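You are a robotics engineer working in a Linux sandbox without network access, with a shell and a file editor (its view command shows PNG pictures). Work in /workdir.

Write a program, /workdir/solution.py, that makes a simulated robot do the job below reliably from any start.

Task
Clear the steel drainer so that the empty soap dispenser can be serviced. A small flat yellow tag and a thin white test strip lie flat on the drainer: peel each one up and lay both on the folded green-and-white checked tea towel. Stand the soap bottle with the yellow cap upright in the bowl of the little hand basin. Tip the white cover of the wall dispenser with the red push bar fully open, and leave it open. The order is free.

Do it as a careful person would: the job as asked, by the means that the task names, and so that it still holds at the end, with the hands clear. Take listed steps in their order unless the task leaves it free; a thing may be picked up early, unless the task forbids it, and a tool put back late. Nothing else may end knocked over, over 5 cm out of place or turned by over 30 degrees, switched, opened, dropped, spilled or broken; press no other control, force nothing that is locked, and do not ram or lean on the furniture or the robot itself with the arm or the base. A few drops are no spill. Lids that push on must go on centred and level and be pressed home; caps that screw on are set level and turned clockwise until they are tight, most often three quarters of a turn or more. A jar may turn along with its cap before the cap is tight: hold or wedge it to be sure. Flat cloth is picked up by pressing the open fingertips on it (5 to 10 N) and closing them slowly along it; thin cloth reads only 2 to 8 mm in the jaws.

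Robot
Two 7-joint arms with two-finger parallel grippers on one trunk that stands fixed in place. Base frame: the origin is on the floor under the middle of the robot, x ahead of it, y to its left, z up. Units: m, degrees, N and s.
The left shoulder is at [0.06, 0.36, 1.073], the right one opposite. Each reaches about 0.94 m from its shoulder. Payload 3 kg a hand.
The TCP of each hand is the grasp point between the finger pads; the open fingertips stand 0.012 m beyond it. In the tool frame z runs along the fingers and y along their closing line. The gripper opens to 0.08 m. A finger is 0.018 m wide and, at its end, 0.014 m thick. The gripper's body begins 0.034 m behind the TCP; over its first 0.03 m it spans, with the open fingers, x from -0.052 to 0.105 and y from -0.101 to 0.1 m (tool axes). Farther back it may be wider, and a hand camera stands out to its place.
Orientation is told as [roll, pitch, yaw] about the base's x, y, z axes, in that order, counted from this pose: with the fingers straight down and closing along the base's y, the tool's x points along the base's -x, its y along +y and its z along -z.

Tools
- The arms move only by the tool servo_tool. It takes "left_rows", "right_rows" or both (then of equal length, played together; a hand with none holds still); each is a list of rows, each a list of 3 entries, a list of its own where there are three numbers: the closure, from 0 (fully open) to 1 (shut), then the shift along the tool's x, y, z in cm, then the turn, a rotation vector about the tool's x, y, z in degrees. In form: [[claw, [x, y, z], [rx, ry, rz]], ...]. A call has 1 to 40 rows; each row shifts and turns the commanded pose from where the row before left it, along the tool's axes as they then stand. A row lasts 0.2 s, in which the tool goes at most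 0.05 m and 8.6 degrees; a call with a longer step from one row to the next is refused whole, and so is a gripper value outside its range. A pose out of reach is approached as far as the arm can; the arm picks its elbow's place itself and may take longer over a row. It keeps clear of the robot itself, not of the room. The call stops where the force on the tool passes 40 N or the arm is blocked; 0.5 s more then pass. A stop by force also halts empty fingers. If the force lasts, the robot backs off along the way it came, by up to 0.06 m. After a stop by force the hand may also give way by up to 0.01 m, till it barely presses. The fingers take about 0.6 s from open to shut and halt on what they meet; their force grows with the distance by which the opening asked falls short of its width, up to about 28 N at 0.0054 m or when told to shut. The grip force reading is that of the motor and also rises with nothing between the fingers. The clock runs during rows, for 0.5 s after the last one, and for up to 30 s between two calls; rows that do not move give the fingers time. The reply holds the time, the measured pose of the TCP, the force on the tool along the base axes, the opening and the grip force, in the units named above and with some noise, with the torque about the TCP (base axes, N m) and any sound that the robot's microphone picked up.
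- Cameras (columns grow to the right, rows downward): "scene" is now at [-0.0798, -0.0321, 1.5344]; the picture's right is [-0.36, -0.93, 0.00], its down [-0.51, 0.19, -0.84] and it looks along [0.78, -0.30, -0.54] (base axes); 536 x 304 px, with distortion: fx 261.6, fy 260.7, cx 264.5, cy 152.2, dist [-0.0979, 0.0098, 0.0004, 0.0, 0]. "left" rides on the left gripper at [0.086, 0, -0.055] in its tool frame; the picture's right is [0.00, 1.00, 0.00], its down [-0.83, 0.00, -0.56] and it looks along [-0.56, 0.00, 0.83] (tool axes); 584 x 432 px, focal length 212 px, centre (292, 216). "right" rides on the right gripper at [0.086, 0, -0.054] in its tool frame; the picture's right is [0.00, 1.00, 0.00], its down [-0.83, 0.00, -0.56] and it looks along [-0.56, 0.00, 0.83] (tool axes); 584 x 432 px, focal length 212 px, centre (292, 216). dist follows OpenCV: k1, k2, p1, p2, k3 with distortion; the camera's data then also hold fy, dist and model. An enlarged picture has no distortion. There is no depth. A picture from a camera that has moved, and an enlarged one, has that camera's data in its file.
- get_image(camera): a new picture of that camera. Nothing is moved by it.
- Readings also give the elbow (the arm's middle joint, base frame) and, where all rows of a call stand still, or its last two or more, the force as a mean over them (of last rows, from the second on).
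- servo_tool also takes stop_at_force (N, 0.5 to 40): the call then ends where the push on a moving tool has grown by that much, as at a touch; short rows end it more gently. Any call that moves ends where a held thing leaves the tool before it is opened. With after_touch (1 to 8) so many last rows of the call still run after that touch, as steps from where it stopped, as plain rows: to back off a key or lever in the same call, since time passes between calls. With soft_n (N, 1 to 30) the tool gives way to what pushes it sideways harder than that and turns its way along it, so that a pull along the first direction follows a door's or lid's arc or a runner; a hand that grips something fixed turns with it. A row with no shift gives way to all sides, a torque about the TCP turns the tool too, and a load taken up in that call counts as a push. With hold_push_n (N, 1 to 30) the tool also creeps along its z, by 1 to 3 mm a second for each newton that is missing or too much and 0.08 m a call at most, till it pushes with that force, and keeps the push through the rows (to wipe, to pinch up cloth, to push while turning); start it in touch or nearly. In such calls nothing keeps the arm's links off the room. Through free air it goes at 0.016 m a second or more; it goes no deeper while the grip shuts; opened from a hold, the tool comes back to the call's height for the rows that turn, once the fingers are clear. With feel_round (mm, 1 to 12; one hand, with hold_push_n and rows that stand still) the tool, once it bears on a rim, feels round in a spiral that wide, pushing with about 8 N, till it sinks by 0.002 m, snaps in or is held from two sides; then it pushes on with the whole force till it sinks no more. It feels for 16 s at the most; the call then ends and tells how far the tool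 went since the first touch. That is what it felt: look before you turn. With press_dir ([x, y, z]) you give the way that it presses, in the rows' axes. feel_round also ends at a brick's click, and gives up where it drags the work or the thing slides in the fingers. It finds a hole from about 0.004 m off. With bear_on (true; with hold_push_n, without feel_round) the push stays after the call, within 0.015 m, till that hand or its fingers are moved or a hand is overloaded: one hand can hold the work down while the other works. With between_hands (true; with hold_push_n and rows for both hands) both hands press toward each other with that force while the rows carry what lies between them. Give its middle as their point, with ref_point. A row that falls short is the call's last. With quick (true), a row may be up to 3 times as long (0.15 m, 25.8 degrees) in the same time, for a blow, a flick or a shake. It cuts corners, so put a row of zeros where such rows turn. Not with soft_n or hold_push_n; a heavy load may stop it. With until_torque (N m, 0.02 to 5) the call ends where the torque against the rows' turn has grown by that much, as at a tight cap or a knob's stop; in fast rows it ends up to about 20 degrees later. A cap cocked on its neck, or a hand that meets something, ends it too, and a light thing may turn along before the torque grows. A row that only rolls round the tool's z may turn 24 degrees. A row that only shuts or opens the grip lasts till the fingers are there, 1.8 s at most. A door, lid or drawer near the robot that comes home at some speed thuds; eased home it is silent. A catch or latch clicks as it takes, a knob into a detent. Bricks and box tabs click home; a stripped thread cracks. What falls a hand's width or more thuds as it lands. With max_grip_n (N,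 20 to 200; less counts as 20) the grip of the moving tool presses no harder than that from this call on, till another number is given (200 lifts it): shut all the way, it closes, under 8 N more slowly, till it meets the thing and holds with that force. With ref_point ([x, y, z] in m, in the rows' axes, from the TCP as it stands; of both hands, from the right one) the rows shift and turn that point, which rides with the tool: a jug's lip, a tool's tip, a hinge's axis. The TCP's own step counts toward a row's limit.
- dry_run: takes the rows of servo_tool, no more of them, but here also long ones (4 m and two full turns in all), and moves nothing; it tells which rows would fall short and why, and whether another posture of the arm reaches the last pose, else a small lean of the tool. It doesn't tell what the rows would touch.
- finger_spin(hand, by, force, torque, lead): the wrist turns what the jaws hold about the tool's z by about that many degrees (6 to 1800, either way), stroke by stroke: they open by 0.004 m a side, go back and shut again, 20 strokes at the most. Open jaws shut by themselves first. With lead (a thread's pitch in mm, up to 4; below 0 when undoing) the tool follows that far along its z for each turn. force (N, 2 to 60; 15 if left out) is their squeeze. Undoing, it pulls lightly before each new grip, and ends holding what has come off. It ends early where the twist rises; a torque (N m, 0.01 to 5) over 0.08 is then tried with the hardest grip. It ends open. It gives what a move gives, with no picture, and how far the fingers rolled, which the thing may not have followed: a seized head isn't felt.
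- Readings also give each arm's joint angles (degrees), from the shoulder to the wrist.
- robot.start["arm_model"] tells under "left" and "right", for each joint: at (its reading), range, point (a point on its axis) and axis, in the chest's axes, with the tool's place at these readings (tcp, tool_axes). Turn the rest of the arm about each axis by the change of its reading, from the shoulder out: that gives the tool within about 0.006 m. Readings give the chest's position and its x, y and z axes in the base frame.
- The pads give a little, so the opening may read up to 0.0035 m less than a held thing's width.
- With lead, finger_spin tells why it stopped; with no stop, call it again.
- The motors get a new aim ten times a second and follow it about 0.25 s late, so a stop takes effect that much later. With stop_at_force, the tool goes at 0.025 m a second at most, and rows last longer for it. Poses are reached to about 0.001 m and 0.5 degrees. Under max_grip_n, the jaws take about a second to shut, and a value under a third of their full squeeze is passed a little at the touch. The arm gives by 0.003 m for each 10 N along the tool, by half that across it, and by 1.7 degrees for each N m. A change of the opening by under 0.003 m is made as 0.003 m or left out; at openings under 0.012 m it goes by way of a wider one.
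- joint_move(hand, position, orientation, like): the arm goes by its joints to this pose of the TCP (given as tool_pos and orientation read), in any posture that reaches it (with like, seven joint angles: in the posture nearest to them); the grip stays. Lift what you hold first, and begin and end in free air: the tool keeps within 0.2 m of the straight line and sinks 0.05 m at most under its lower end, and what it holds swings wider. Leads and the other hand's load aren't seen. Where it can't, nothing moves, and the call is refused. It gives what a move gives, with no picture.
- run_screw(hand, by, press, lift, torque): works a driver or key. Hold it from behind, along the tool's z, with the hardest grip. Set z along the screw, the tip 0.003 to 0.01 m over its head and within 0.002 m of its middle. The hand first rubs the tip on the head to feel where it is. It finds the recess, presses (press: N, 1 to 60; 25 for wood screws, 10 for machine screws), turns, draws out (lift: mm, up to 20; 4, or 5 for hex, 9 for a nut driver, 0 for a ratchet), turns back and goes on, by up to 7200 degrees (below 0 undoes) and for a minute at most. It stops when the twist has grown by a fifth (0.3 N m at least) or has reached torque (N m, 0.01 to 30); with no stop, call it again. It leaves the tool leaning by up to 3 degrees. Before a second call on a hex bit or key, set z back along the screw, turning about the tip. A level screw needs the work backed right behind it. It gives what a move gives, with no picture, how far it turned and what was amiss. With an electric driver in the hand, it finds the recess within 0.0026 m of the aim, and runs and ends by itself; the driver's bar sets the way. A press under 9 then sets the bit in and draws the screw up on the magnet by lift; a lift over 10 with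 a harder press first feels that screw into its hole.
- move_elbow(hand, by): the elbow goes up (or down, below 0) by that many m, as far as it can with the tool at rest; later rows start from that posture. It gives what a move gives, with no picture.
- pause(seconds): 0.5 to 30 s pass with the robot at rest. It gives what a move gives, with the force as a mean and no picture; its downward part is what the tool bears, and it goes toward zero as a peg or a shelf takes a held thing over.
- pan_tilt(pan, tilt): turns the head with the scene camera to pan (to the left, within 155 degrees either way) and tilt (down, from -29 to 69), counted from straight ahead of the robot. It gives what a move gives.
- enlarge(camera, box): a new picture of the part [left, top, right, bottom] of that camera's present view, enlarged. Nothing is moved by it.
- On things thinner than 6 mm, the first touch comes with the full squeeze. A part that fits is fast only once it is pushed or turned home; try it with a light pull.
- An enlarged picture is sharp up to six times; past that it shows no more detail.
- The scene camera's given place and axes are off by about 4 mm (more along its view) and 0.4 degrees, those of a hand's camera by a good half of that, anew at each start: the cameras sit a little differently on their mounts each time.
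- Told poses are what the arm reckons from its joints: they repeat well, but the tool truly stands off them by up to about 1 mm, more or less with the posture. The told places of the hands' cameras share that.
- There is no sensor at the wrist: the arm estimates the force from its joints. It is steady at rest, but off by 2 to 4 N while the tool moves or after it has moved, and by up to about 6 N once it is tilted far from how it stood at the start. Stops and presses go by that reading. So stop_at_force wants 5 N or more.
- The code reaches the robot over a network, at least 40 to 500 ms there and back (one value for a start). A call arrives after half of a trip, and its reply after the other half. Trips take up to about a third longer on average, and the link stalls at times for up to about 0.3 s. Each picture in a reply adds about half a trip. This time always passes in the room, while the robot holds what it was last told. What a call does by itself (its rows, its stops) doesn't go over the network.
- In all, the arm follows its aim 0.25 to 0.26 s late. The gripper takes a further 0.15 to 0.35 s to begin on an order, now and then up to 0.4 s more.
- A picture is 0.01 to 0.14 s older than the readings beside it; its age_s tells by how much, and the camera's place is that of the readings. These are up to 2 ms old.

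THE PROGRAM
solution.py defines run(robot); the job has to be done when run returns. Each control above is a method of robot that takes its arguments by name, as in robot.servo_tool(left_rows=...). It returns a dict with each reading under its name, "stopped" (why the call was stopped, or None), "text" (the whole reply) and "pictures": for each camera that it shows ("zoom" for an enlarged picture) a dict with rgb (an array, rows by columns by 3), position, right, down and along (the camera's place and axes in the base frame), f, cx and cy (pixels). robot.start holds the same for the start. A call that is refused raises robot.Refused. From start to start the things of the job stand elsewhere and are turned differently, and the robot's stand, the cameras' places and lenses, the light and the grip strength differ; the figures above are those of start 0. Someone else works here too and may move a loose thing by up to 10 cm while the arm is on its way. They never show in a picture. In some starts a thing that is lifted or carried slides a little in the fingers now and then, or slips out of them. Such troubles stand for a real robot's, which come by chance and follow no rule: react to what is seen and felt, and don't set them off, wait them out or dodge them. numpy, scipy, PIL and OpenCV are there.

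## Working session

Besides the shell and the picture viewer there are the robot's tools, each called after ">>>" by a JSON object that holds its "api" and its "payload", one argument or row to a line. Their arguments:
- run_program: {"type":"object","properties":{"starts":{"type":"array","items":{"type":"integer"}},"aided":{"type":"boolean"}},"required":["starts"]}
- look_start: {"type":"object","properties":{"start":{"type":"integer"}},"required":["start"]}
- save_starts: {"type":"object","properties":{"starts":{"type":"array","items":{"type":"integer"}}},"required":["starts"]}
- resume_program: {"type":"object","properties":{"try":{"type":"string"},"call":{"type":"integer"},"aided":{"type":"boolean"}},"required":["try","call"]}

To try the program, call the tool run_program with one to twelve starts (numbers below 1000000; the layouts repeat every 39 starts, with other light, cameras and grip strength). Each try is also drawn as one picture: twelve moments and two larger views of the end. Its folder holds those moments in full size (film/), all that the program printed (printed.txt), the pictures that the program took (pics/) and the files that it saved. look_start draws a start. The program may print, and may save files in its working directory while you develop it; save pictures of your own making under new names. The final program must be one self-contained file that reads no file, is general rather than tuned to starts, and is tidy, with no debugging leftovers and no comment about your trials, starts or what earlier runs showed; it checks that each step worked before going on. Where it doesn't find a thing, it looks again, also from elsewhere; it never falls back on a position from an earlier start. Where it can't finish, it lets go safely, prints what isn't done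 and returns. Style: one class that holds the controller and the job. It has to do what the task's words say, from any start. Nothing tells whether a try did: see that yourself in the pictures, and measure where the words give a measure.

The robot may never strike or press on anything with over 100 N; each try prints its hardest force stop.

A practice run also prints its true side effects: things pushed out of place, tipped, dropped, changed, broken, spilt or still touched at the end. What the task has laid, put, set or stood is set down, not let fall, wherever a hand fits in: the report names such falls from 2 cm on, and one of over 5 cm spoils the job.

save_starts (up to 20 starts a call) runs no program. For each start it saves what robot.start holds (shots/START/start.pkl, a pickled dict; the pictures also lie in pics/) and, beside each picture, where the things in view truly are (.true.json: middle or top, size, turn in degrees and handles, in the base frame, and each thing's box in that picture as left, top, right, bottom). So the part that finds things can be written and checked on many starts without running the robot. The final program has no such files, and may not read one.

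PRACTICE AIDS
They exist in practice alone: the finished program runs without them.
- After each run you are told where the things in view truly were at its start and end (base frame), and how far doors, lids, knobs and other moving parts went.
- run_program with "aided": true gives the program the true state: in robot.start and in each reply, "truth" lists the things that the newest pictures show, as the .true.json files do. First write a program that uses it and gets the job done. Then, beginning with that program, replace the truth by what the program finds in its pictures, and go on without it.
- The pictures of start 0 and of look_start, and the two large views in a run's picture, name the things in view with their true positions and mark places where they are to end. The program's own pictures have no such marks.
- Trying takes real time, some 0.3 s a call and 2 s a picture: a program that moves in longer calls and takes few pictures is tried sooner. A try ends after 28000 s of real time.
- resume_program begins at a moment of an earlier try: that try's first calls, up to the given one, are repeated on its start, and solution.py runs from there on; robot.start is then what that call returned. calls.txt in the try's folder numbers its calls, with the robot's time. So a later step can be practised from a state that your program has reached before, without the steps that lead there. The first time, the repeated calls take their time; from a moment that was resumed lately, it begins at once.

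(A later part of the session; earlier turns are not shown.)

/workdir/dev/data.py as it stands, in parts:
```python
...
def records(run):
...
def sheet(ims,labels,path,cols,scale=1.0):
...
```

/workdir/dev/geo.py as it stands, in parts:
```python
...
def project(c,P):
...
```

```bash
cd /workdir/dev; cat devtools.py aided.py data.py geo.py truth.py m.py
```

```text
import time, pickle
np.set_printoptions(precision=4, suppress=True, linewidth=200)
class Dev(Job):
    def __init__(self, robot):
        super().__init__(robot); self.th={}; self.note(robot.start); self.log=[]
    def note(self,d):
        for t in d.get('truth') or []: self.th[t['name']]=t
    def call(self,control,**a):
        q0={h:self.state[h+'_joint angles'] for h in HANDS}
        d=super().call(control,**a); self.note(d)
        h=a.get('hand') or ('left' if 'left_rows' in a else 'right' if 'right_rows' in a else None)
        if h and control!='dry_run':
            ex=[l for l in d['text'].split('\n') if not l.startswith(('left_','right_','t:','chest','head','right joints allow','left joints allow'))]
            ex=[e[:60]+'..' if 'changed by as much' in e else e for e in ex]
            dq=''
            if 'like' in a: dq=' dq %.0f'%np.abs(np.array(a['like'])-d[h+'_joint angles']).max()
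            print('  t%.1f'%d['t'],control[:5],h[0],self.pose(h)[0],'q',np.round(d[h+'_joint angles']).astype(int).tolist(),'F',np.round(np.array(d[h+'_force'])@self.axes,1),'g',d[h+'_finger_gap'],d[h+'_finger_force'],'clr %.3f'%self.clearance(h,self.joints(h)[None],True)[0]+dq,*ex)
        return d
    def true_room(self):
        c=self.th['hand soap dispenser cover']; a=unit(c['axis'])
        self.axes=np.array([[a[1],-a[0],0],a,[0,0,1]]).T; self.origin=np.array(c['pivot'])*[1,1,0]
    def thing(self,n):
        t=[v for k,v in self.th.items() if n in k][0]
        return self.in_room(t['centre']),np.radians(t.get('yaw',0))-np.arctan2(self.axes[1,0],self.axes[0,0]),t
    def show(self,n):
        p,y,t=self.thing(n); print('     TRUE',n,p,'yaw %.0f'%np.degrees(y),'tilt',t.get('tilt'),'now',t.get('now'),t.get('foot_top_z'))
    def img(self,c): return self.call('get_image',camera=c)['pictures'][c]

NAMES=dict(tag='plastic code tag',strip='sanitiser test stick',towel='folded tea towel',bottle='hand soap refill')
class Aided(Dev):
    def __init__(self,robot):
        super().__init__(robot); self.data=[]; self.kind='start'
    def call(self,control,**a):
        d=super().call(control,**a)
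        for cam,pic in (d.get('pictures') or {}).items():
            p=dict(pic); p['rgb']=cv2.imencode('.png',np.ascontiguousarray(pic['rgb']))[1]
            self.data.append(dict(kind=self.kind,cam=cam,pic=p,truth=dict(self.th),seen=[t['name'] for t in d.get('truth') or []],state={k:v for k,v in self.state.items() if k not in('pictures','truth')},gap=dict(self.gap)))
        return d
    def true(self,name):
        t=self.th.get(NAMES[name])
        if t is None: return None
        p=self.in_room(t['centre']); p[2]=t['foot_top_z'][0]
        return Thing(p,np.radians(t['yaw'])-np.arctan2(self.axes[1,0],self.axes[0,0]))
    def find_room(self):
        self.true_room(); self.kind='bars'
        self.gaze([(-0.1,y,z) for y in (-0.25,0.07) for z in (1.13,1.23)])
    def survey(self):
        self.kind='drainer'; self.gaze(list(product(DRAINER[:2],DRAINER[2:],(DRAINER_Z,1.06))))
        for n in NAMES:
            if self.true(n): self.things[n]=self.true(n)
        self.kind='towel'; self.gaze(outline(self.things['towel'],0.2,0.2))
        if self.things['bottle'].at[1]<0.3:
            self.kind='basin'; self.gaze(list(product(BASIN[:2],BASIN[2:],(0.88,0.94))))
        if 'cover' in self.boxes:
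            self.kind='cover'; self.gaze([self.hook(a)+[0,y,0] for a in (0,0.7,1.5) for y in (-0.25,0.07)])
        for n in NAMES:
            if self.true(n): self.things[n]=self.true(n)
        self.cover=np.radians(self.th['hand soap dispenser cover']['now'])
        self.boxes.pop('bottle',None)
        if self.things['bottle'].at[2]>0.85: self.boxes['bottle']=(-0.67,-0.02,0.16,0.8,0.9,1.06)
        print('SURVEY',{n:(t.at.round(3).tolist(),round(np.degrees(t.yaw))) for n,t in self.things.items()},np.degrees(self.cover))
    def look_at(self,hand,name):
        self.kind='look '+name; self.snap(hand)
        t=self.true(name); old=self.things.get(name)
        if old is not None:
            t=Thing(t.at,old.yaw+wrap(t.yaw-old.yaw,np.pi))
            if np.linalg.norm(t.at-old.at)>0.004: print('MOVED',name,old,t)
        self.things[name]=t
        return t
    def refine_room(self,hand):
        self.kind='refine'; self.snap(hand)
    def search(self,name): raise Trouble('search')
    def work(self,name):
        t0=time.time(); print('=== WORK',name)
        try: super().work(name)
        finally:
            for h in self.busy: self.kind='after '+name; self.snap(h)
            print('=== END',name,'real %.0f'%(time.time()-t0))
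def run(robot):
    j=Aided(robot)
    try: j.run()
    finally: pickle.dump(j.data,open('data.pkl','wb'))
import pickle,glob,cv2,numpy as np,sys
from truth import *
NAMES=dict(tag='plastic code tag',strip='sanitiser test stick',towel='folded tea towel',bottle='hand soap refill')
def records(run):
    s=int(run.split('start')[-1]); R,o=room(truth(s%39))
    D=pickle.load(open(run+'/data.pkl','rb'))
    c=[d['truth'].get('hand soap dispenser cover') for d in D]; c=[x for x in c if x]
    if c: R,o=room({'hand soap dispenser cover':c[0]})
    ry=np.arctan2(R[1,0],R[0,0])
    for i,d in enumerate(D):
        p=dict(d['pic']); p['rgb']=cv2.imdecode(p['rgb'],1)
        d['pic']=p; d['R'],d['o']=R,o; d['id']=f"{run.split('/')[-1]}#{i}"; d['s']=s
        ax=np.array([p[a] for a in ('right','down','along')]).T
        d['view']=dict(p,position=(np.array(p['position'])-o)@R,axes=R.T@ax,hand=d['cam'] if d['cam'] in('left','right') else None)
        d['T']={}
        for k,n in NAMES.items():
            t=d['truth'].get(n)
            if t:
                q=(np.array(t['centre'])-o)@R; q[2]=t['foot_top_z'][0]; d['T'][k]=(q,np.radians(t['yaw'])-ry,n in d['seen'],t)
        yield d
def sheet(ims,labels,path,cols,scale=1.0):
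    H=int(max(i.shape[0] for i in ims)*scale); W=int(max(i.shape[1] for i in ims)*scale)
    out=np.zeros((H*((len(ims)+cols-1)//cols),W*cols,3),np.uint8)
    for k,(im,l) in enumerate(zip(ims,labels)):
        if im.ndim==2: im=np.repeat(im[...,None],3,2)
        im=cv2.resize(np.clip(np.nan_to_num(im),0,255).astype(np.uint8)[:,:,::-1],None,fx=scale,fy=scale,interpolation=cv2.INTER_AREA)[:H,:W]
        y,x=H*(k//cols),W*(k%cols); out[y:y+im.shape[0],x:x+im.shape[1]]=im
        cv2.putText(out,l,(x+3,y+12),0,0.4,(0,255,255),1)
    cv2.imwrite(path,out)
if __name__=='__main__':
    D=list(records(sys.argv[1]))
    print([(d['kind'],d['pic']['rgb'].shape[:2],round(d['pic']['f'])) for d in D])
    sheet([d['pic']['rgb'] for d in D],[d['id'][-3:]+d['kind'] for d in D],'/workdir/view/d.png',6,0.5)
import json,pickle,numpy as np,cv2,glob
from truth import *
def project(c,P):
    d=np.asarray(P,float)-c['position']
    z=d@c['along']; x=d@c['right']/z; y=d@c['down']/z
    r2=x*x+y*y
    if 'dist' in c:
        k1,k2,p1,p2,k3=c['dist']; k=1+k1*r2+k2*r2**2+k3*r2**3
        x,y=x*k+2*p1*x*y+p2*(r2+2*x*x), y*k+p1*(r2+2*y*y)+2*p2*x*y
    uv=np.stack([c['f']*x+c['cx'],c.get('fy',c['f'])*y+c['cy']],-1)
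    uv[(z<0.02)|(r2>4)]=-1e4
    return uv
def ray(c,uv):
    uv=np.asarray(uv,float).reshape(-1,1,2)
    K=np.array([[c['f'],0,c['cx']],[0,c.get('fy',c['f']),c['cy']],[0,0,1]])
    n=cv2.undistortPoints(uv,K,np.array(c.get('dist',np.zeros(5)),float)).reshape(-1,2)
    d=n[:,:1]*c['right']+n[:,1:]*c['down']+c['along']
    return d/np.linalg.norm(d,axis=1,keepdims=True)
def toroom(c,R,o):
    c=dict(c); c['position']=R.T@(np.array(c['position'])-o)
    for k in ['right','down','along']: c[k]=R.T@np.array(c[k])
    return c
def load(path,s=None):
    c=json.load(open(path[:-4]+'.json')); c={k:(np.array(v) if isinstance(v,list) else v) for k,v in c.items()}
    c['rgb']=cv2.imread(path)[:,:,::-1].copy()
    return c if s is None else toroom(c,*room(truth(s)))
def startcams(s):
    R,o=room(truth(s)); return {k:toroom(v,R,o) for k,v in start(s)['pictures'].items()}
def tri(obs):
    A=np.zeros((3,3)); b=np.zeros(3)
    for c,uv in obs:
        d=ray(c,uv)[0]; M=np.eye(3)-np.outer(d,d); A+=M; b+=M@c['position']
    p=np.linalg.solve(A,b)
    return p,[np.round(project(c,p[None])[0]-uv,1).tolist() for c,uv in obs]
def warp(c,G):
    uv=project(c,G.reshape(-1,3)).reshape(G.shape[:2]+(2,)).astype(np.float32)
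    im=cv2.remap(c['rgb'],uv[...,0],uv[...,1],cv2.INTER_LINEAR).astype(np.float32)
    h,w=c['rgb'].shape[:2]
    im[(uv[...,0]<0)|(uv[...,1]<0)|(uv[...,0]>w-1)|(uv[...,1]>h-1)]=np.nan
    return im
def ortho(cams,ax,val,ur,vr,res,tick=0.1):
    # ax: fixed axis; picture right = -Y (or +X for ax=1), up = X (ax=2) or Z
    u=np.arange(ur[0],ur[1],res*np.sign(ur[1]-ur[0])); v=np.arange(vr[0],vr[1],res*np.sign(vr[1]-vr[0]))
    U,V=np.meshgrid(u,v); K=np.full_like(U,val)
    G=np.stack({2:[V,U,K],0:[K,U,V],1:[U,K,V]}[ax],-1)
    st=np.array([warp(c,G).astype(np.float16) for c in cams])
    import warnings; warnings.simplefilter('ignore')
    im=np.concatenate([np.nanmedian(st[:,i:i+50].astype(np.float32),0) for i in range(0,len(v),50)])
    im=np.nan_to_num(im).astype(np.uint8)[:,:,::-1].copy()
    for t in np.arange(np.ceil(min(ur)/tick),max(ur)/tick)*tick:
        x=int(round(abs(t-ur[0])/res)); cv2.line(im,(x,0),(x,8),(0,255,255),1); cv2.putText(im,'%.2f'%t,(x-12,20),0,0.35,(0,255,255),1)
        for s in np.arange(np.ceil(min(vr)/tick),max(vr)/tick)*tick: cv2.circle(im,(x,int(round(abs(s-vr[0])/res))),1,(0,255,0),-1)
    for t in np.arange(np.ceil(min(vr)/tick),max(vr)/tick)*tick:
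        y=int(round(abs(t-vr[0])/res)); cv2.line(im,(0,y),(8,y),(0,255,255),1); cv2.putText(im,'%.2f'%t,(10,y+4),0,0.35,(0,255,255),1)
    return im
import json,pickle,numpy as np
def truth(s):
    th={}
    for c in ['scene','right','left']:
        for t in json.load(open(f'/workdir/shots/{s}/pics/000_{c}.true.json'))['things']:
            th[t['name']]=t
    return th
def start(s): return pickle.load(open(f'/workdir/shots/{s}/start.pkl','rb'))
def room(th):
    c=th['hand soap dispenser cover']
    a=np.array(c['axis'],float); a/=np.linalg.norm(a)
    n=np.array([a[1],-a[0],0])
    R=np.array([n,a,[0,0,1]]).T
    o=np.array(c['pivot']); o[2]=0
    return R,o
if __name__=='__main__':
    for s in range(39):
        th=truth(s); R,o=room(th)
        f=lambda p:np.round(R.T@(np.array(p)-o),3)[:2]
        yaw=np.degrees(np.arctan2(R[1,0],R[0,0]))
        print(s,'yaw %.0f'%yaw,'robot',f([0,0,0]),*[f"{n.split()[-1]}{f(th[n]['centre'])}{(th[n]['yaw']-yaw+180)%360-180:.0f}" for n in ['plastic code tag','sanitiser test stick','folded tea towel','hand soap refill']])
    print(json.dumps(truth(11)))
import sys,cv2,numpy as np
out=sys.argv[1]; n=int(sys.argv[2]); sc=float(sys.argv[3])
ims=[cv2.imread(f) for f in sys.argv[4:]]
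H=max(i.shape[0] for i in ims); W=max(i.shape[1] for i in ims)
o=[]
for f,i in zip(sys.argv[4:],ims):
    b=np.zeros((H,W,3),np.uint8); b[:i.shape[0],:i.shape[1]]=i
    b=cv2.resize(b,None,fx=sc,fy=sc,interpolation=cv2.INTER_AREA if sc<1 else cv2.INTER_CUBIC)
    p=f.split('/')
    cv2.putText(b,(p[1] if len(p)>2 else '')+' '+p[-1][:-4],(4,14),0,0.45,(0,255,255),1); o.append(b)
while len(o)%n: o.append(o[0]*0)
cv2.imwrite(out,np.vstack([np.hstack(o[i:i+n]) for i in range(0,len(o),n)]))
```

```bash
cd /workdir/dev; ls ../runs | head -80; python data.py ../runs/022_start2; ls -la ../runs/022_start2/
```

```text
003_start7
004_start7
005_start7
006_start7
007_start7
008_start5
009_start5
010_start7
011_start7
012_start5
013_start7
014_start7
015_start7
016_start7
017_start7
018_start7
019_start7
020_start7
021_start5
022_start1
022_start11
022_start14
022_start17
022_start2
022_start20
022_start25
022_start27
022_start31
022_start37
022_start8
022_start9
[('bars', (306, 536), 1400), ('drainer', (306, 536), 406), ('towel', (306, 536), 1596), ('basin', (306, 536), 1261), ('look bottle', (432, 584), 212), ('look bottle', (432, 584), 212), ('after bottle', (432, 584), 212), ('drainer', (306, 536), 408), ('towel', (306, 536), 1596), ('basin', (306, 536), 1261), ('look tag', (432, 584), 212), ('look tag', (432, 584), 212), ('look towel', (432, 584), 212), ('after tag', (432, 584), 212), ('drainer', (306, 536), 408), ('towel', (306, 536), 1596), ('basin', (306, 536), 1261), ('look strip', (432, 584), 212), ('look strip', (432, 584), 212), ('look towel', (432, 584), 212), ('after strip', (432, 584), 212), ('drainer', (306, 536), 408), ('towel', (306, 536), 1596), ('basin', (306, 536), 1261), ('refine', (432, 584), 212), ('after cover', (432, 584), 212), ('drainer', (306, 536), 408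), ('towel', (306, 536), 1596), ('basin', (306, 536), 1261), ('cover', (306, 536), 809)]
total 8888
drwxr-xr-x  4 agent agent    4096 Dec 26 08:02 .
drwxr-xr-x 33 agent agent    4096 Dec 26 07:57 ..
-rw-r--r--  1 agent agent    2846 Jan  1  1970 calls.txt
-rw-r--r--  1 agent agent 7503772 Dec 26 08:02 data.pkl
drwxr-xr-x  2 agent agent    4096 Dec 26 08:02 film
-rw-r--r--  1 agent agent 1511690 Jan  1  1970 film.png
drwxr-xr-x  2 agent agent    4096 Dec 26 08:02 pics
-rw-r--r--  1 agent agent   12130 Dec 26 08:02 printed.txt
-rw-r--r--  1 agent agent   46726 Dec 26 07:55 solution.py
```

View /workdir/view/d.png

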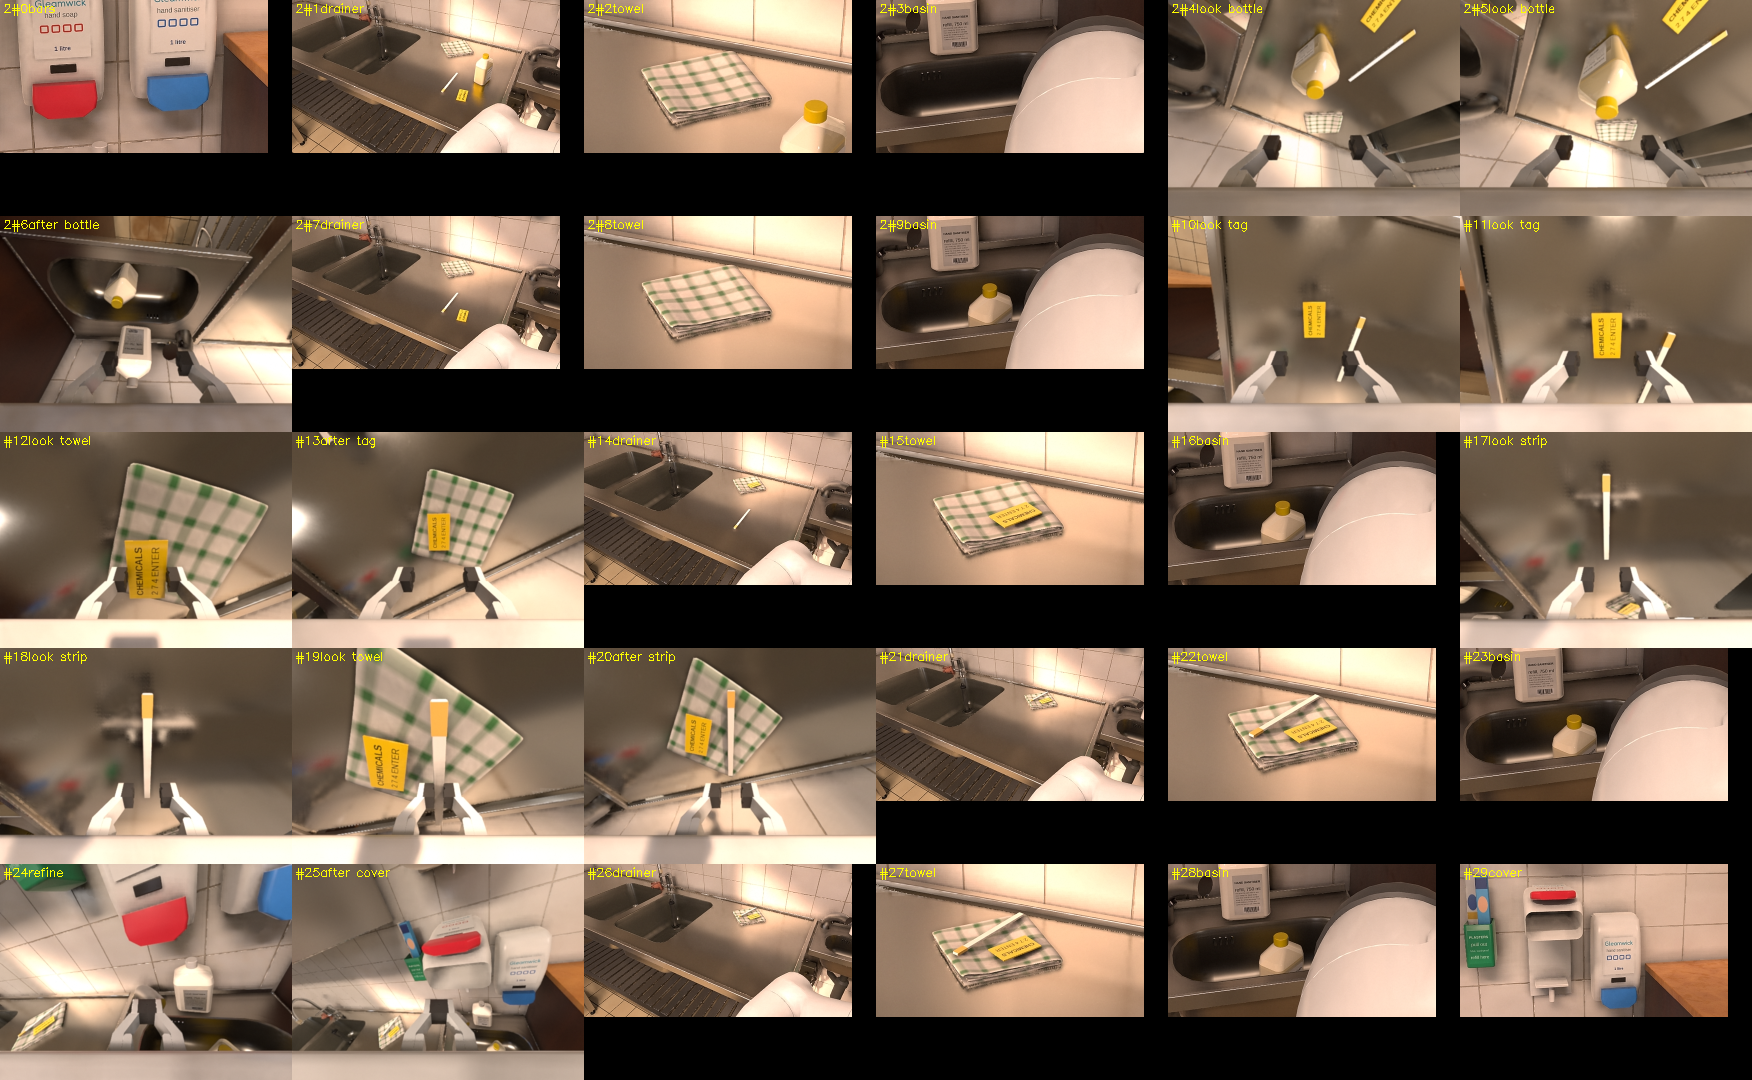

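```bash
cd /workdir; python dev/m.py view/a.png 5 0.72 $(for s in $(seq 0 19); do echo shots/$s/pics/000_scene.png; done); python dev/m.py view/b.png 5 0.72 $(for s in $(seq 20 38); do echo shots/$s/pics/000_scene.png; done); cd dev; python truth.py | head -39 | cut -c1-160
```

```text
0 yaw -45 robot [-0.938 -0.092] tag[-0.561  0.457]-33 stick[-0.576  0.631]-179 towel[-0.38   0.424]-17 refill[-0.19   0.361]-13
1 yaw -45 robot [-0.937  0.209] tag[-0.624  0.273]159 stick[-0.598  0.617]145 towel[-0.206  0.602]-157 refill[-0.443  0.216]-4
2 yaw 45 robot [-1.087 -0.042] tag[-0.501  0.338]-169 stick[-0.445  0.424]179 towel[-0.145  0.525]-137 refill[-0.359  0.296]-13
3 yaw -45 robot [-0.987  0.058] tag[-0.311  0.332]-88 stick[-0.486  0.549]-6 towel[-0.422  0.697]-41 refill[-0.301  0.436]-61
4 yaw -45 robot [-0.937  0.008] tag[-0.623  0.477]74 stick[-0.519  0.31 ]77 towel[-0.185  0.46 ]-57 refill[-0.297  0.296]27
5 yaw -45 robot [-1.137  0.008] tag[-0.587  0.232]132 stick[-0.592  0.559]-89 towel[-0.28   0.516]36 refill[-0.221  0.233]89
6 yaw -45 robot [-0.937 -0.192] tag[-0.342  0.327]135 stick[-0.622  0.378]87 towel[-0.545  0.663]131 refill[-0.478  0.315]79
7 yaw -0 robot [-0.937  0.208] tag[-0.333  0.286]51 stick[-0.571  0.343]179 towel[-0.189  0.443]-62 refill[-0.421  0.478]149
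8 yaw -45 robot [-0.887  0.058] tag[-0.476  0.339]-34 stick[-0.591  0.423]-102 towel[-0.22   0.385]-79 refill[-0.307  0.226]-93
9 yaw -0 robot [-0.937 -0.092] tag[-0.404  0.218]153 stick[-0.54   0.281]116 towel[-0.308  0.687]-139 refill[-0.403  0.486]22
10 yaw -0 robot [-0.937  0.308] tag[-0.616  0.306]-65 stick[-0.535  0.364]-108 towel[-0.423  0.685]124 refill[-0.288  0.33 ]-7
11 yaw -0 robot [-0.887  0.058] tag[-0.507  0.335]140 stick[-0.618  0.398]-57 towel[-0.563  0.589]122 refill[-0.273  0.345]8
12 yaw -0 robot [-0.987  0.158] tag[-0.327  0.237]-9 stick[-0.54   0.435]109 towel[-0.473  0.696]-33 refill[-0.395  0.361]29
13 yaw -0 robot [-0.937  0.208] tag[-0.578  0.246]55 stick[-0.591  0.518]179 towel[-0.265  0.53 ]-2 refill[-0.33   0.342]35
14 yaw -45 robot [-0.937 -0.192] tag[-0.356  0.409]-173 stick[-0.45   0.325]143 towel[-0.496  0.631]105 refill[-0.198  0.328]-166
15 yaw -45 robot [-0.937  0.108] tag[-0.474  0.224]-12 stick[-0.581  0.26 ]135 towel[-0.274  0.601]-148 refill[-0.564  0.434]123
16 yaw -45 robot [-0.887  0.058] tag[-0.585  0.234]-170 stick[-0.62   0.527]-92 towel[-0.278  0.535]-112 refill[-0.467  0.433]-49
17 yaw 45 robot [-1.137  0.008] tag[-0.549  0.516]-51 stick[-0.616  0.374]106 towel[-0.208  0.571]46 refill[-0.384  0.329]-172
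18 yaw -0 robot [-0.887 -0.142] tag[-0.435  0.388]-2 stick[-0.584  0.389]-56 towel[-0.266  0.665]173 refill[-0.207  0.282]72
19 yaw -45 robot [-0.887  0.058] tag[-0.566  0.301]178 stick[-0.631  0.584]-116 towel[-0.207  0.353]-58 refill[-0.529  0.421]-75
20 yaw -0 robot [-0.937  0.208] tag[-0.558  0.243]-30 stick[-0.568  0.521]-110 towel[-0.162  0.559]12 refill[-0.351  0.41 ]23
21 yaw -0 robot [-0.937  0.408] tag[-0.613  0.511]108 stick[-0.515  0.399]155 towel[-0.444  0.671]-171 refill[-0.183  0.348]-40
22 yaw -0 robot [-0.937  0.108] tag[-0.621  0.293]-142 stick[-0.602  0.412]-38 towel[-0.174  0.595]108 refill[-0.457  0.267]-68
23 yaw -0 robot [-0.937  0.008] tag[-0.473  0.276]-173 stick[-0.39   0.315]-98 towel[-0.177  0.604]9 refill[-0.318  0.211]-2
24 yaw -0 robot [-0.937  0.308] tag[-0.59   0.256]38 stick[-0.615  0.58 ]-96 towel[-0.173  0.565]-35 refill[-0.332  0.265]-60
25 yaw -0 robot [-0.937  0.408] tag[-0.39   0.218]-45 stick[-0.538  0.216]164 towel[-0.236  0.602]-155 refill[-0.436  0.368]163
26 yaw -0 robot [-0.987  0.158] tag[-0.503  0.252]70 stick[-0.538  0.647]87 towel[-0.191  0.548]133 refill[-0.22   0.319]-131
27 yaw -45 robot [-0.987 -0.042] tag[-0.639  0.225]-113 stick[-0.621  0.354]-116 towel[-0.49   0.544]-102 refill[-0.175  0.291]9
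28 yaw -0 robot [-0.937  0.008] tag[-0.488  0.292]44 stick[-0.602  0.438]109 towel[-0.319  0.681]-145 refill[-0.482  0.436]79
29 yaw -0 robot [-0.887 -0.042] tag[-0.493  0.319]-153 stick[-0.522  0.627]102 towel[-0.261  0.673]44 refill[-0.283  0.321]95
30 yaw -45 robot [-0.937  0.209] tag[-0.618  0.501]112 stick[-0.538  0.627]-123 towel[-0.224  0.558]13 refill[-0.379  0.288]29
31 yaw -45 robot [-0.987 -0.042] tag[-0.636  0.404]-82 stick[-0.583  0.455]81 towel[-0.409  0.508]116 refill[-0.297  0.256]154
32 yaw -45 robot [-0.937  0.209] tag[-0.625  0.382]17 stick[-0.562  0.511]-142 towel[-0.232  0.594]70 refill[-0.403  0.27 ]-69
33 yaw -45 robot [-0.887  0.058] tag[-0.503  0.465]114 stick[-0.581  0.266]111 towel[-0.552  0.681]-19 refill[-0.167  0.287]-45
34 yaw -0 robot [-0.887  0.058] tag[-0.532  0.235]166 stick[-0.542  0.389]136 towel[-0.214  0.696]-134 refill[-0.392  0.273]80
35 yaw -45 robot [-0.937  0.008] tag[-0.633  0.221]49 stick[-0.576  0.523]82 towel[-0.187  0.455]-12 refill[-0.411  0.36 ]78
36 yaw -0 robot [-0.937  0.008] tag[-0.337  0.321]-21 stick[-0.548  0.487]-77 towel[-0.275  0.488]-50 refill[-0.346  0.224]123
37 yaw -45 robot [-0.987  0.058] tag[-0.492  0.232]2 stick[-0.547  0.565]-100 towel[-0.189  0.613]-19 refill[-0.367  0.36 ]153
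38 yaw -45 robot [-0.937  0.209] tag[-0.336  0.329]-37 stick[-0.612  0.371]-83 towel[-0.245  0.692]61 refill[-0.463  0.302]-156
```

View /workdir/view/a.png

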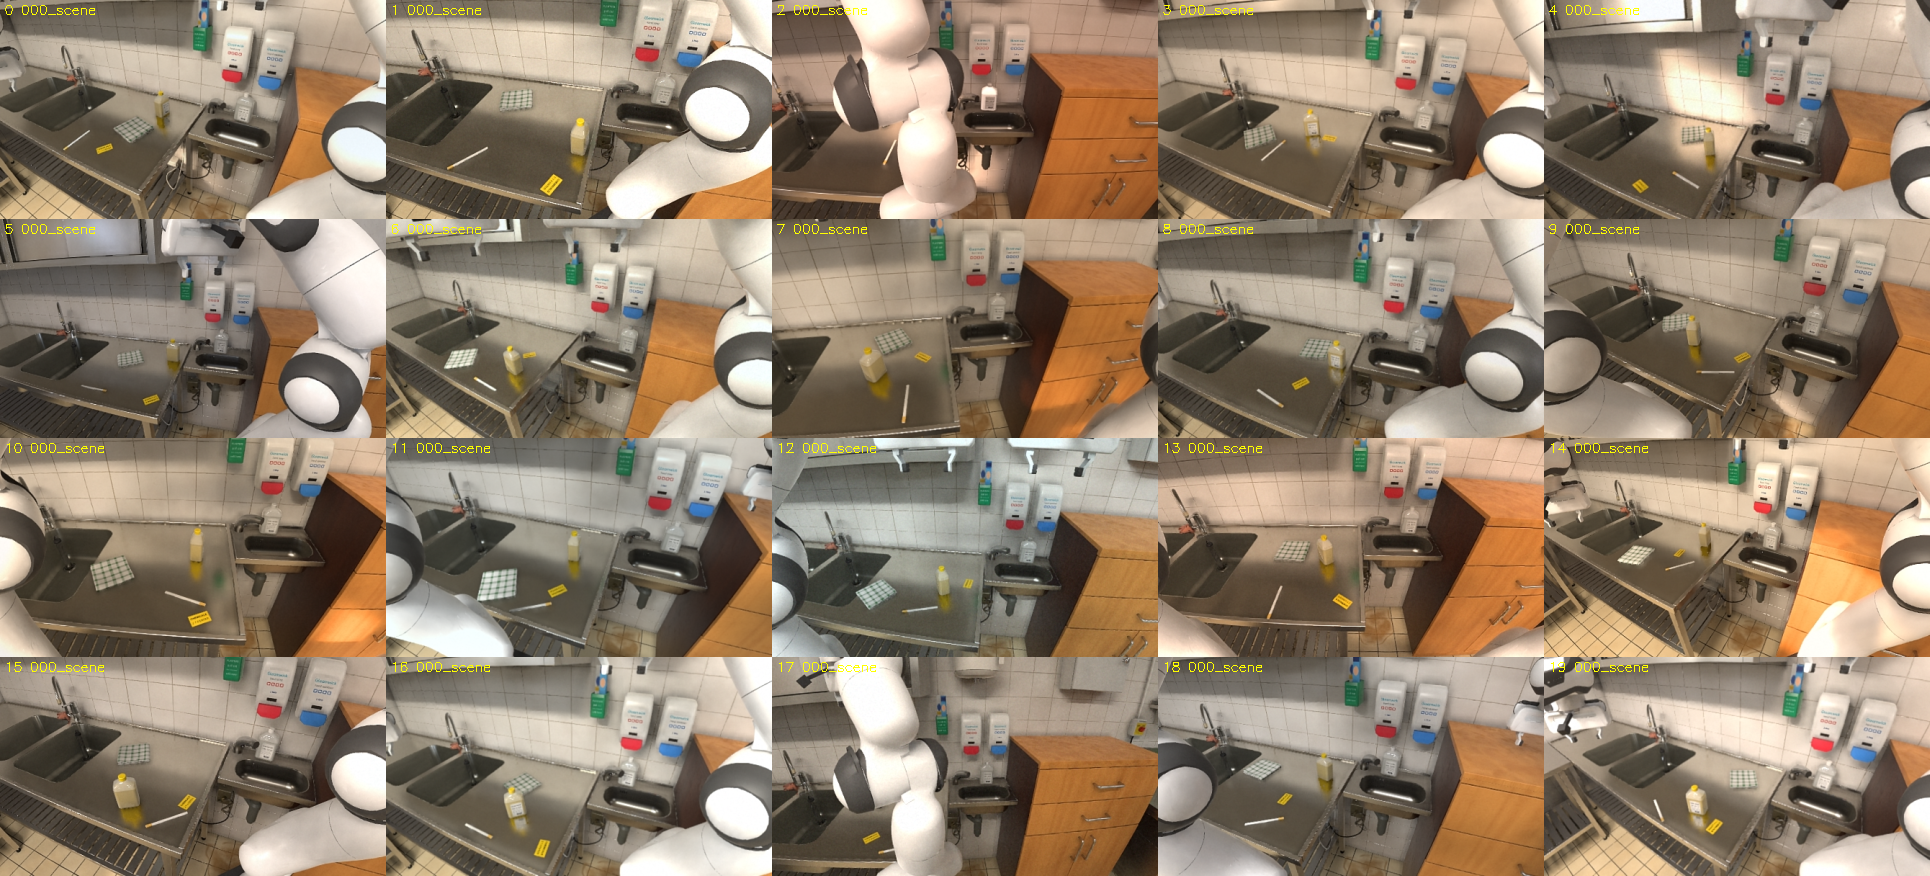

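View /workdir/view/b.png

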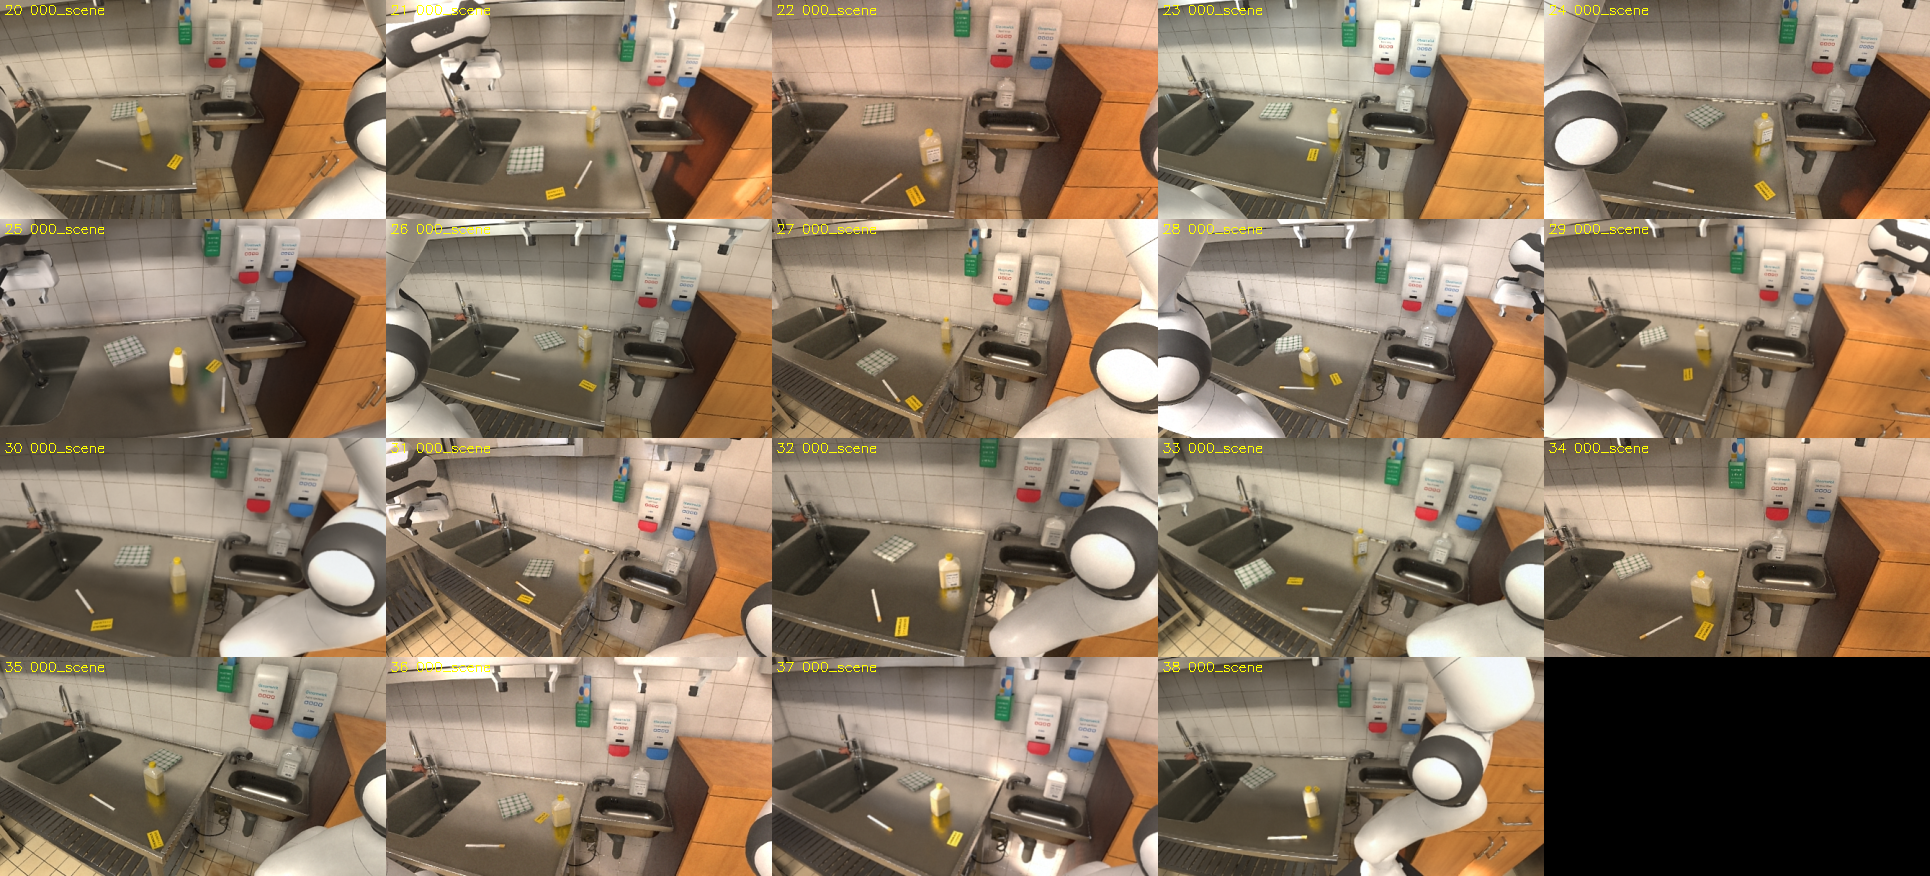

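```bash
cd /workdir/dev; cat > rect.py <<'EOF'
import sys,glob,numpy as np,cv2
from data import *
from geo import project
def patch(v,at,yaw,hx,hy,res):
    u,w=np.meshgrid(np.arange(-hx,hx,res),np.arange(hy,-hy,-res))
    c,s=np.cos(yaw),np.sin(yaw)
    G=np.stack([at[0]+c*u-s*w,at[1]+s*u+c*w,at[2]+0*u],-1)
    cam=dict(v,right=v['axes'][:,0],down=v['axes'][:,1],along=v['axes'][:,2])
    uv=project(cam,G.reshape(-1,3)).reshape(u.shape+(2,)).astype(np.float32)
    return cv2.remap(v['rgb'],uv[...,0],uv[...,1],cv2.INTER_LINEAR)
if __name__=='__main__':
    name,kinds=sys.argv[1],sys.argv[2].split(','); hx,hy,res,dz=map(float,sys.argv[3:7]); cols=int(sys.argv[7]); per=int(sys.argv[8])
    ims,ls=[],[]
    for run in sorted(glob.glob('../runs/02[12]*')):
        n=0
        for d in records(run):
            if d['kind'] in kinds and name in d['T'] and n<per:
                at,yaw=d['T'][name][:2]; n+=1
                ims.append(patch(d['view'],at+[0,0,dz],yaw,hx,hy,res)); ls.append(d['id'][9:])
    sheet(ims,ls,'/workdir/view/d.png',cols)
EOF
python rect.py towel "towel,look towel" 0.11 0.11 0.001 0.017 8 3
```

```text
(no output)
```

View /workdir/view/d.png

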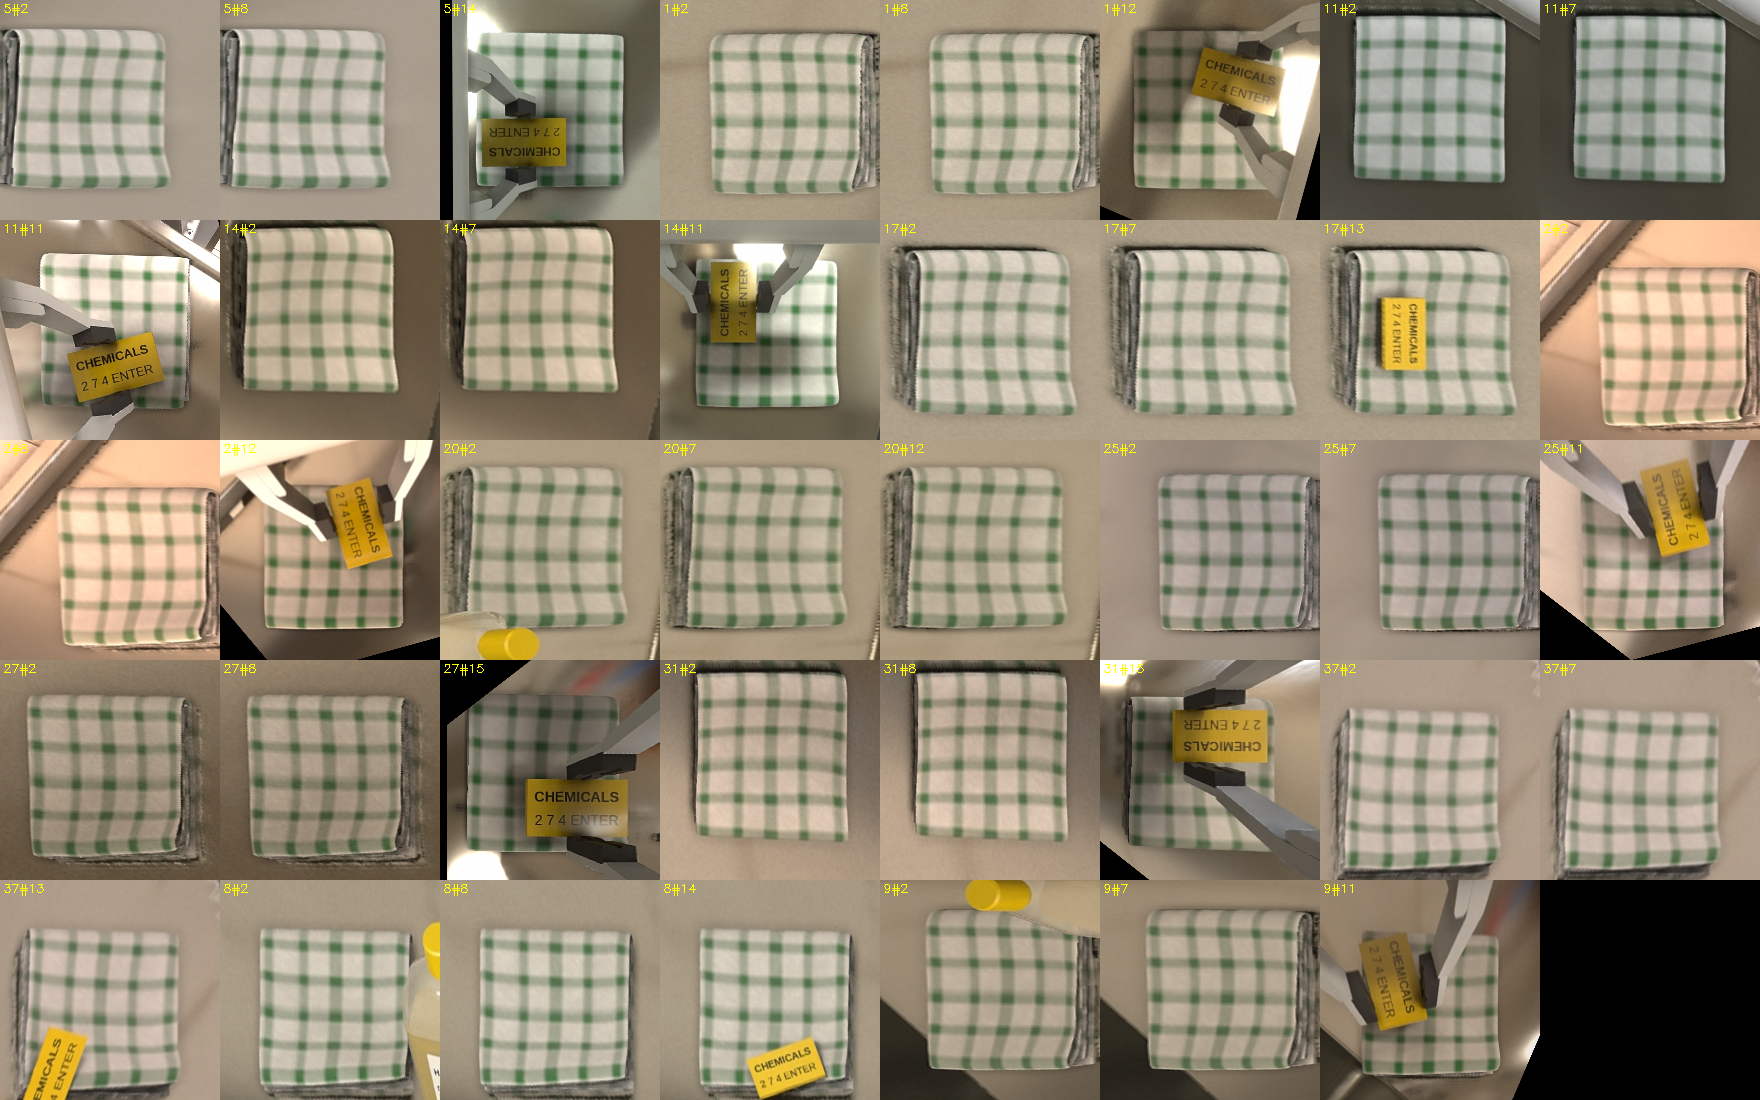

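```bash
cd /workdir/dev; python - <<'EOF'
from data import *
for run in sorted(glob.glob('../runs/02[12]*')):
    D=list(records(run)); d=D[-1]
    print(run[-8:],{k:(v[3]['foot_top_z'],v[3].get('size'),v[3].get('tilt')) for k,v in d['T'].items() if k!='bottle'})
EOF
python rect.py strip "drainer" 0.12 0.04 0.001 0.002 7 6; cp ../view/d.png ../view/a.png;  python rect.py strip "look strip,after strip,look towel" 0.12 0.04 0.001 0.002 7 9; cp ../view/d.png ../view/b.png
```

```text
1_start5 {'tag': ([0.929, 0.931], [0.07, 0.04, 0.002], 0), 'strip': ([0.929, 0.933], [0.16, 0.01, 0.004], 0), 'towel': ([0.911, 0.929], [0.158, 0.164, 0.017], 0)}
2_start1 {'tag': ([0.929, 0.931], [0.07, 0.04, 0.002], 0), 'strip': ([0.929, 0.933], [0.16, 0.01, 0.004], 0), 'towel': ([0.911, 0.929], [0.158, 0.164, 0.017], 0)}
_start11 {'tag': ([0.929, 0.931], [0.07, 0.04, 0.002], 0), 'strip': ([0.929, 0.933], [0.16, 0.01, 0.004], 0), 'towel': ([0.911, 0.929], [0.158, 0.164, 0.017], 0)}
_start14 {'tag': ([0.929, 0.931], [0.07, 0.04, 0.002], 0), 'strip': ([0.929, 0.933], [0.16, 0.01, 0.004], 0), 'towel': ([0.911, 0.929], [0.158, 0.164, 0.017], 0)}
_start17 {'tag': ([0.929, 0.931], [0.07, 0.04, 0.002], 0), 'strip': ([0.929, 0.933], [0.16, 0.01, 0.004], 0), 'towel': ([0.911, 0.929], [0.158, 0.164, 0.017], 0)}
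2_start2 {'tag': ([0.929, 0.931], [0.07, 0.04, 0.002], 0), 'strip': ([0.929, 0.933], [0.16, 0.01, 0.004], 0), 'towel': ([0.911, 0.929], [0.158, 0.164, 0.017], 0)}
_start20 {'tag': ([0.929, 0.931], [0.07, 0.04, 0.002], 0), 'strip': ([0.929, 0.933], [0.16, 0.01, 0.004], 0), 'towel': ([0.911, 0.929], [0.158, 0.164, 0.017], 0)}
_start25 {'tag': ([0.929, 0.931], [0.07, 0.04, 0.002], 0), 'strip': ([0.929, 0.933], [0.16, 0.01, 0.004], 0), 'towel': ([0.911, 0.929], [0.158, 0.164, 0.017], 0)}
_start27 {'tag': ([0.929, 0.931], [0.07, 0.04, 0.002], 0), 'strip': ([0.929, 0.933], [0.16, 0.01, 0.004], 0), 'towel': ([0.911, 0.929], [0.158, 0.164, 0.017], 0)}
_start31 {'tag': ([0.929, 0.931], [0.07, 0.04, 0.002], 0), 'strip': ([0.929, 0.933], [0.16, 0.01, 0.004], 0), 'towel': ([0.911, 0.929], [0.158, 0.164, 0.017], 0)}
_start37 {'tag': ([0.929, 0.931], [0.07, 0.04, 0.002], 0), 'strip': ([0.929, 0.933], [0.16, 0.01, 0.004], 0), 'towel': ([0.911, 0.929], [0.158, 0.164, 0.017], 0)}
2_start8 {'tag': ([0.929, 0.931], [0.07, 0.04, 0.002], 0), 'strip': ([0.929, 0.933], [0.16, 0.01, 0.004], 0), 'towel': ([0.911, 0.929], [0.158, 0.164, 0.017], 0)}
2_start9 {'tag': ([0.929, 0.931], [0.07, 0.04, 0.002], 0), 'strip': ([0.929, 0.933], [0.16, 0.01, 0.004], 0), 'towel': ([0.911, 0.929], [0.158, 0.164, 0.017], 0)}
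```

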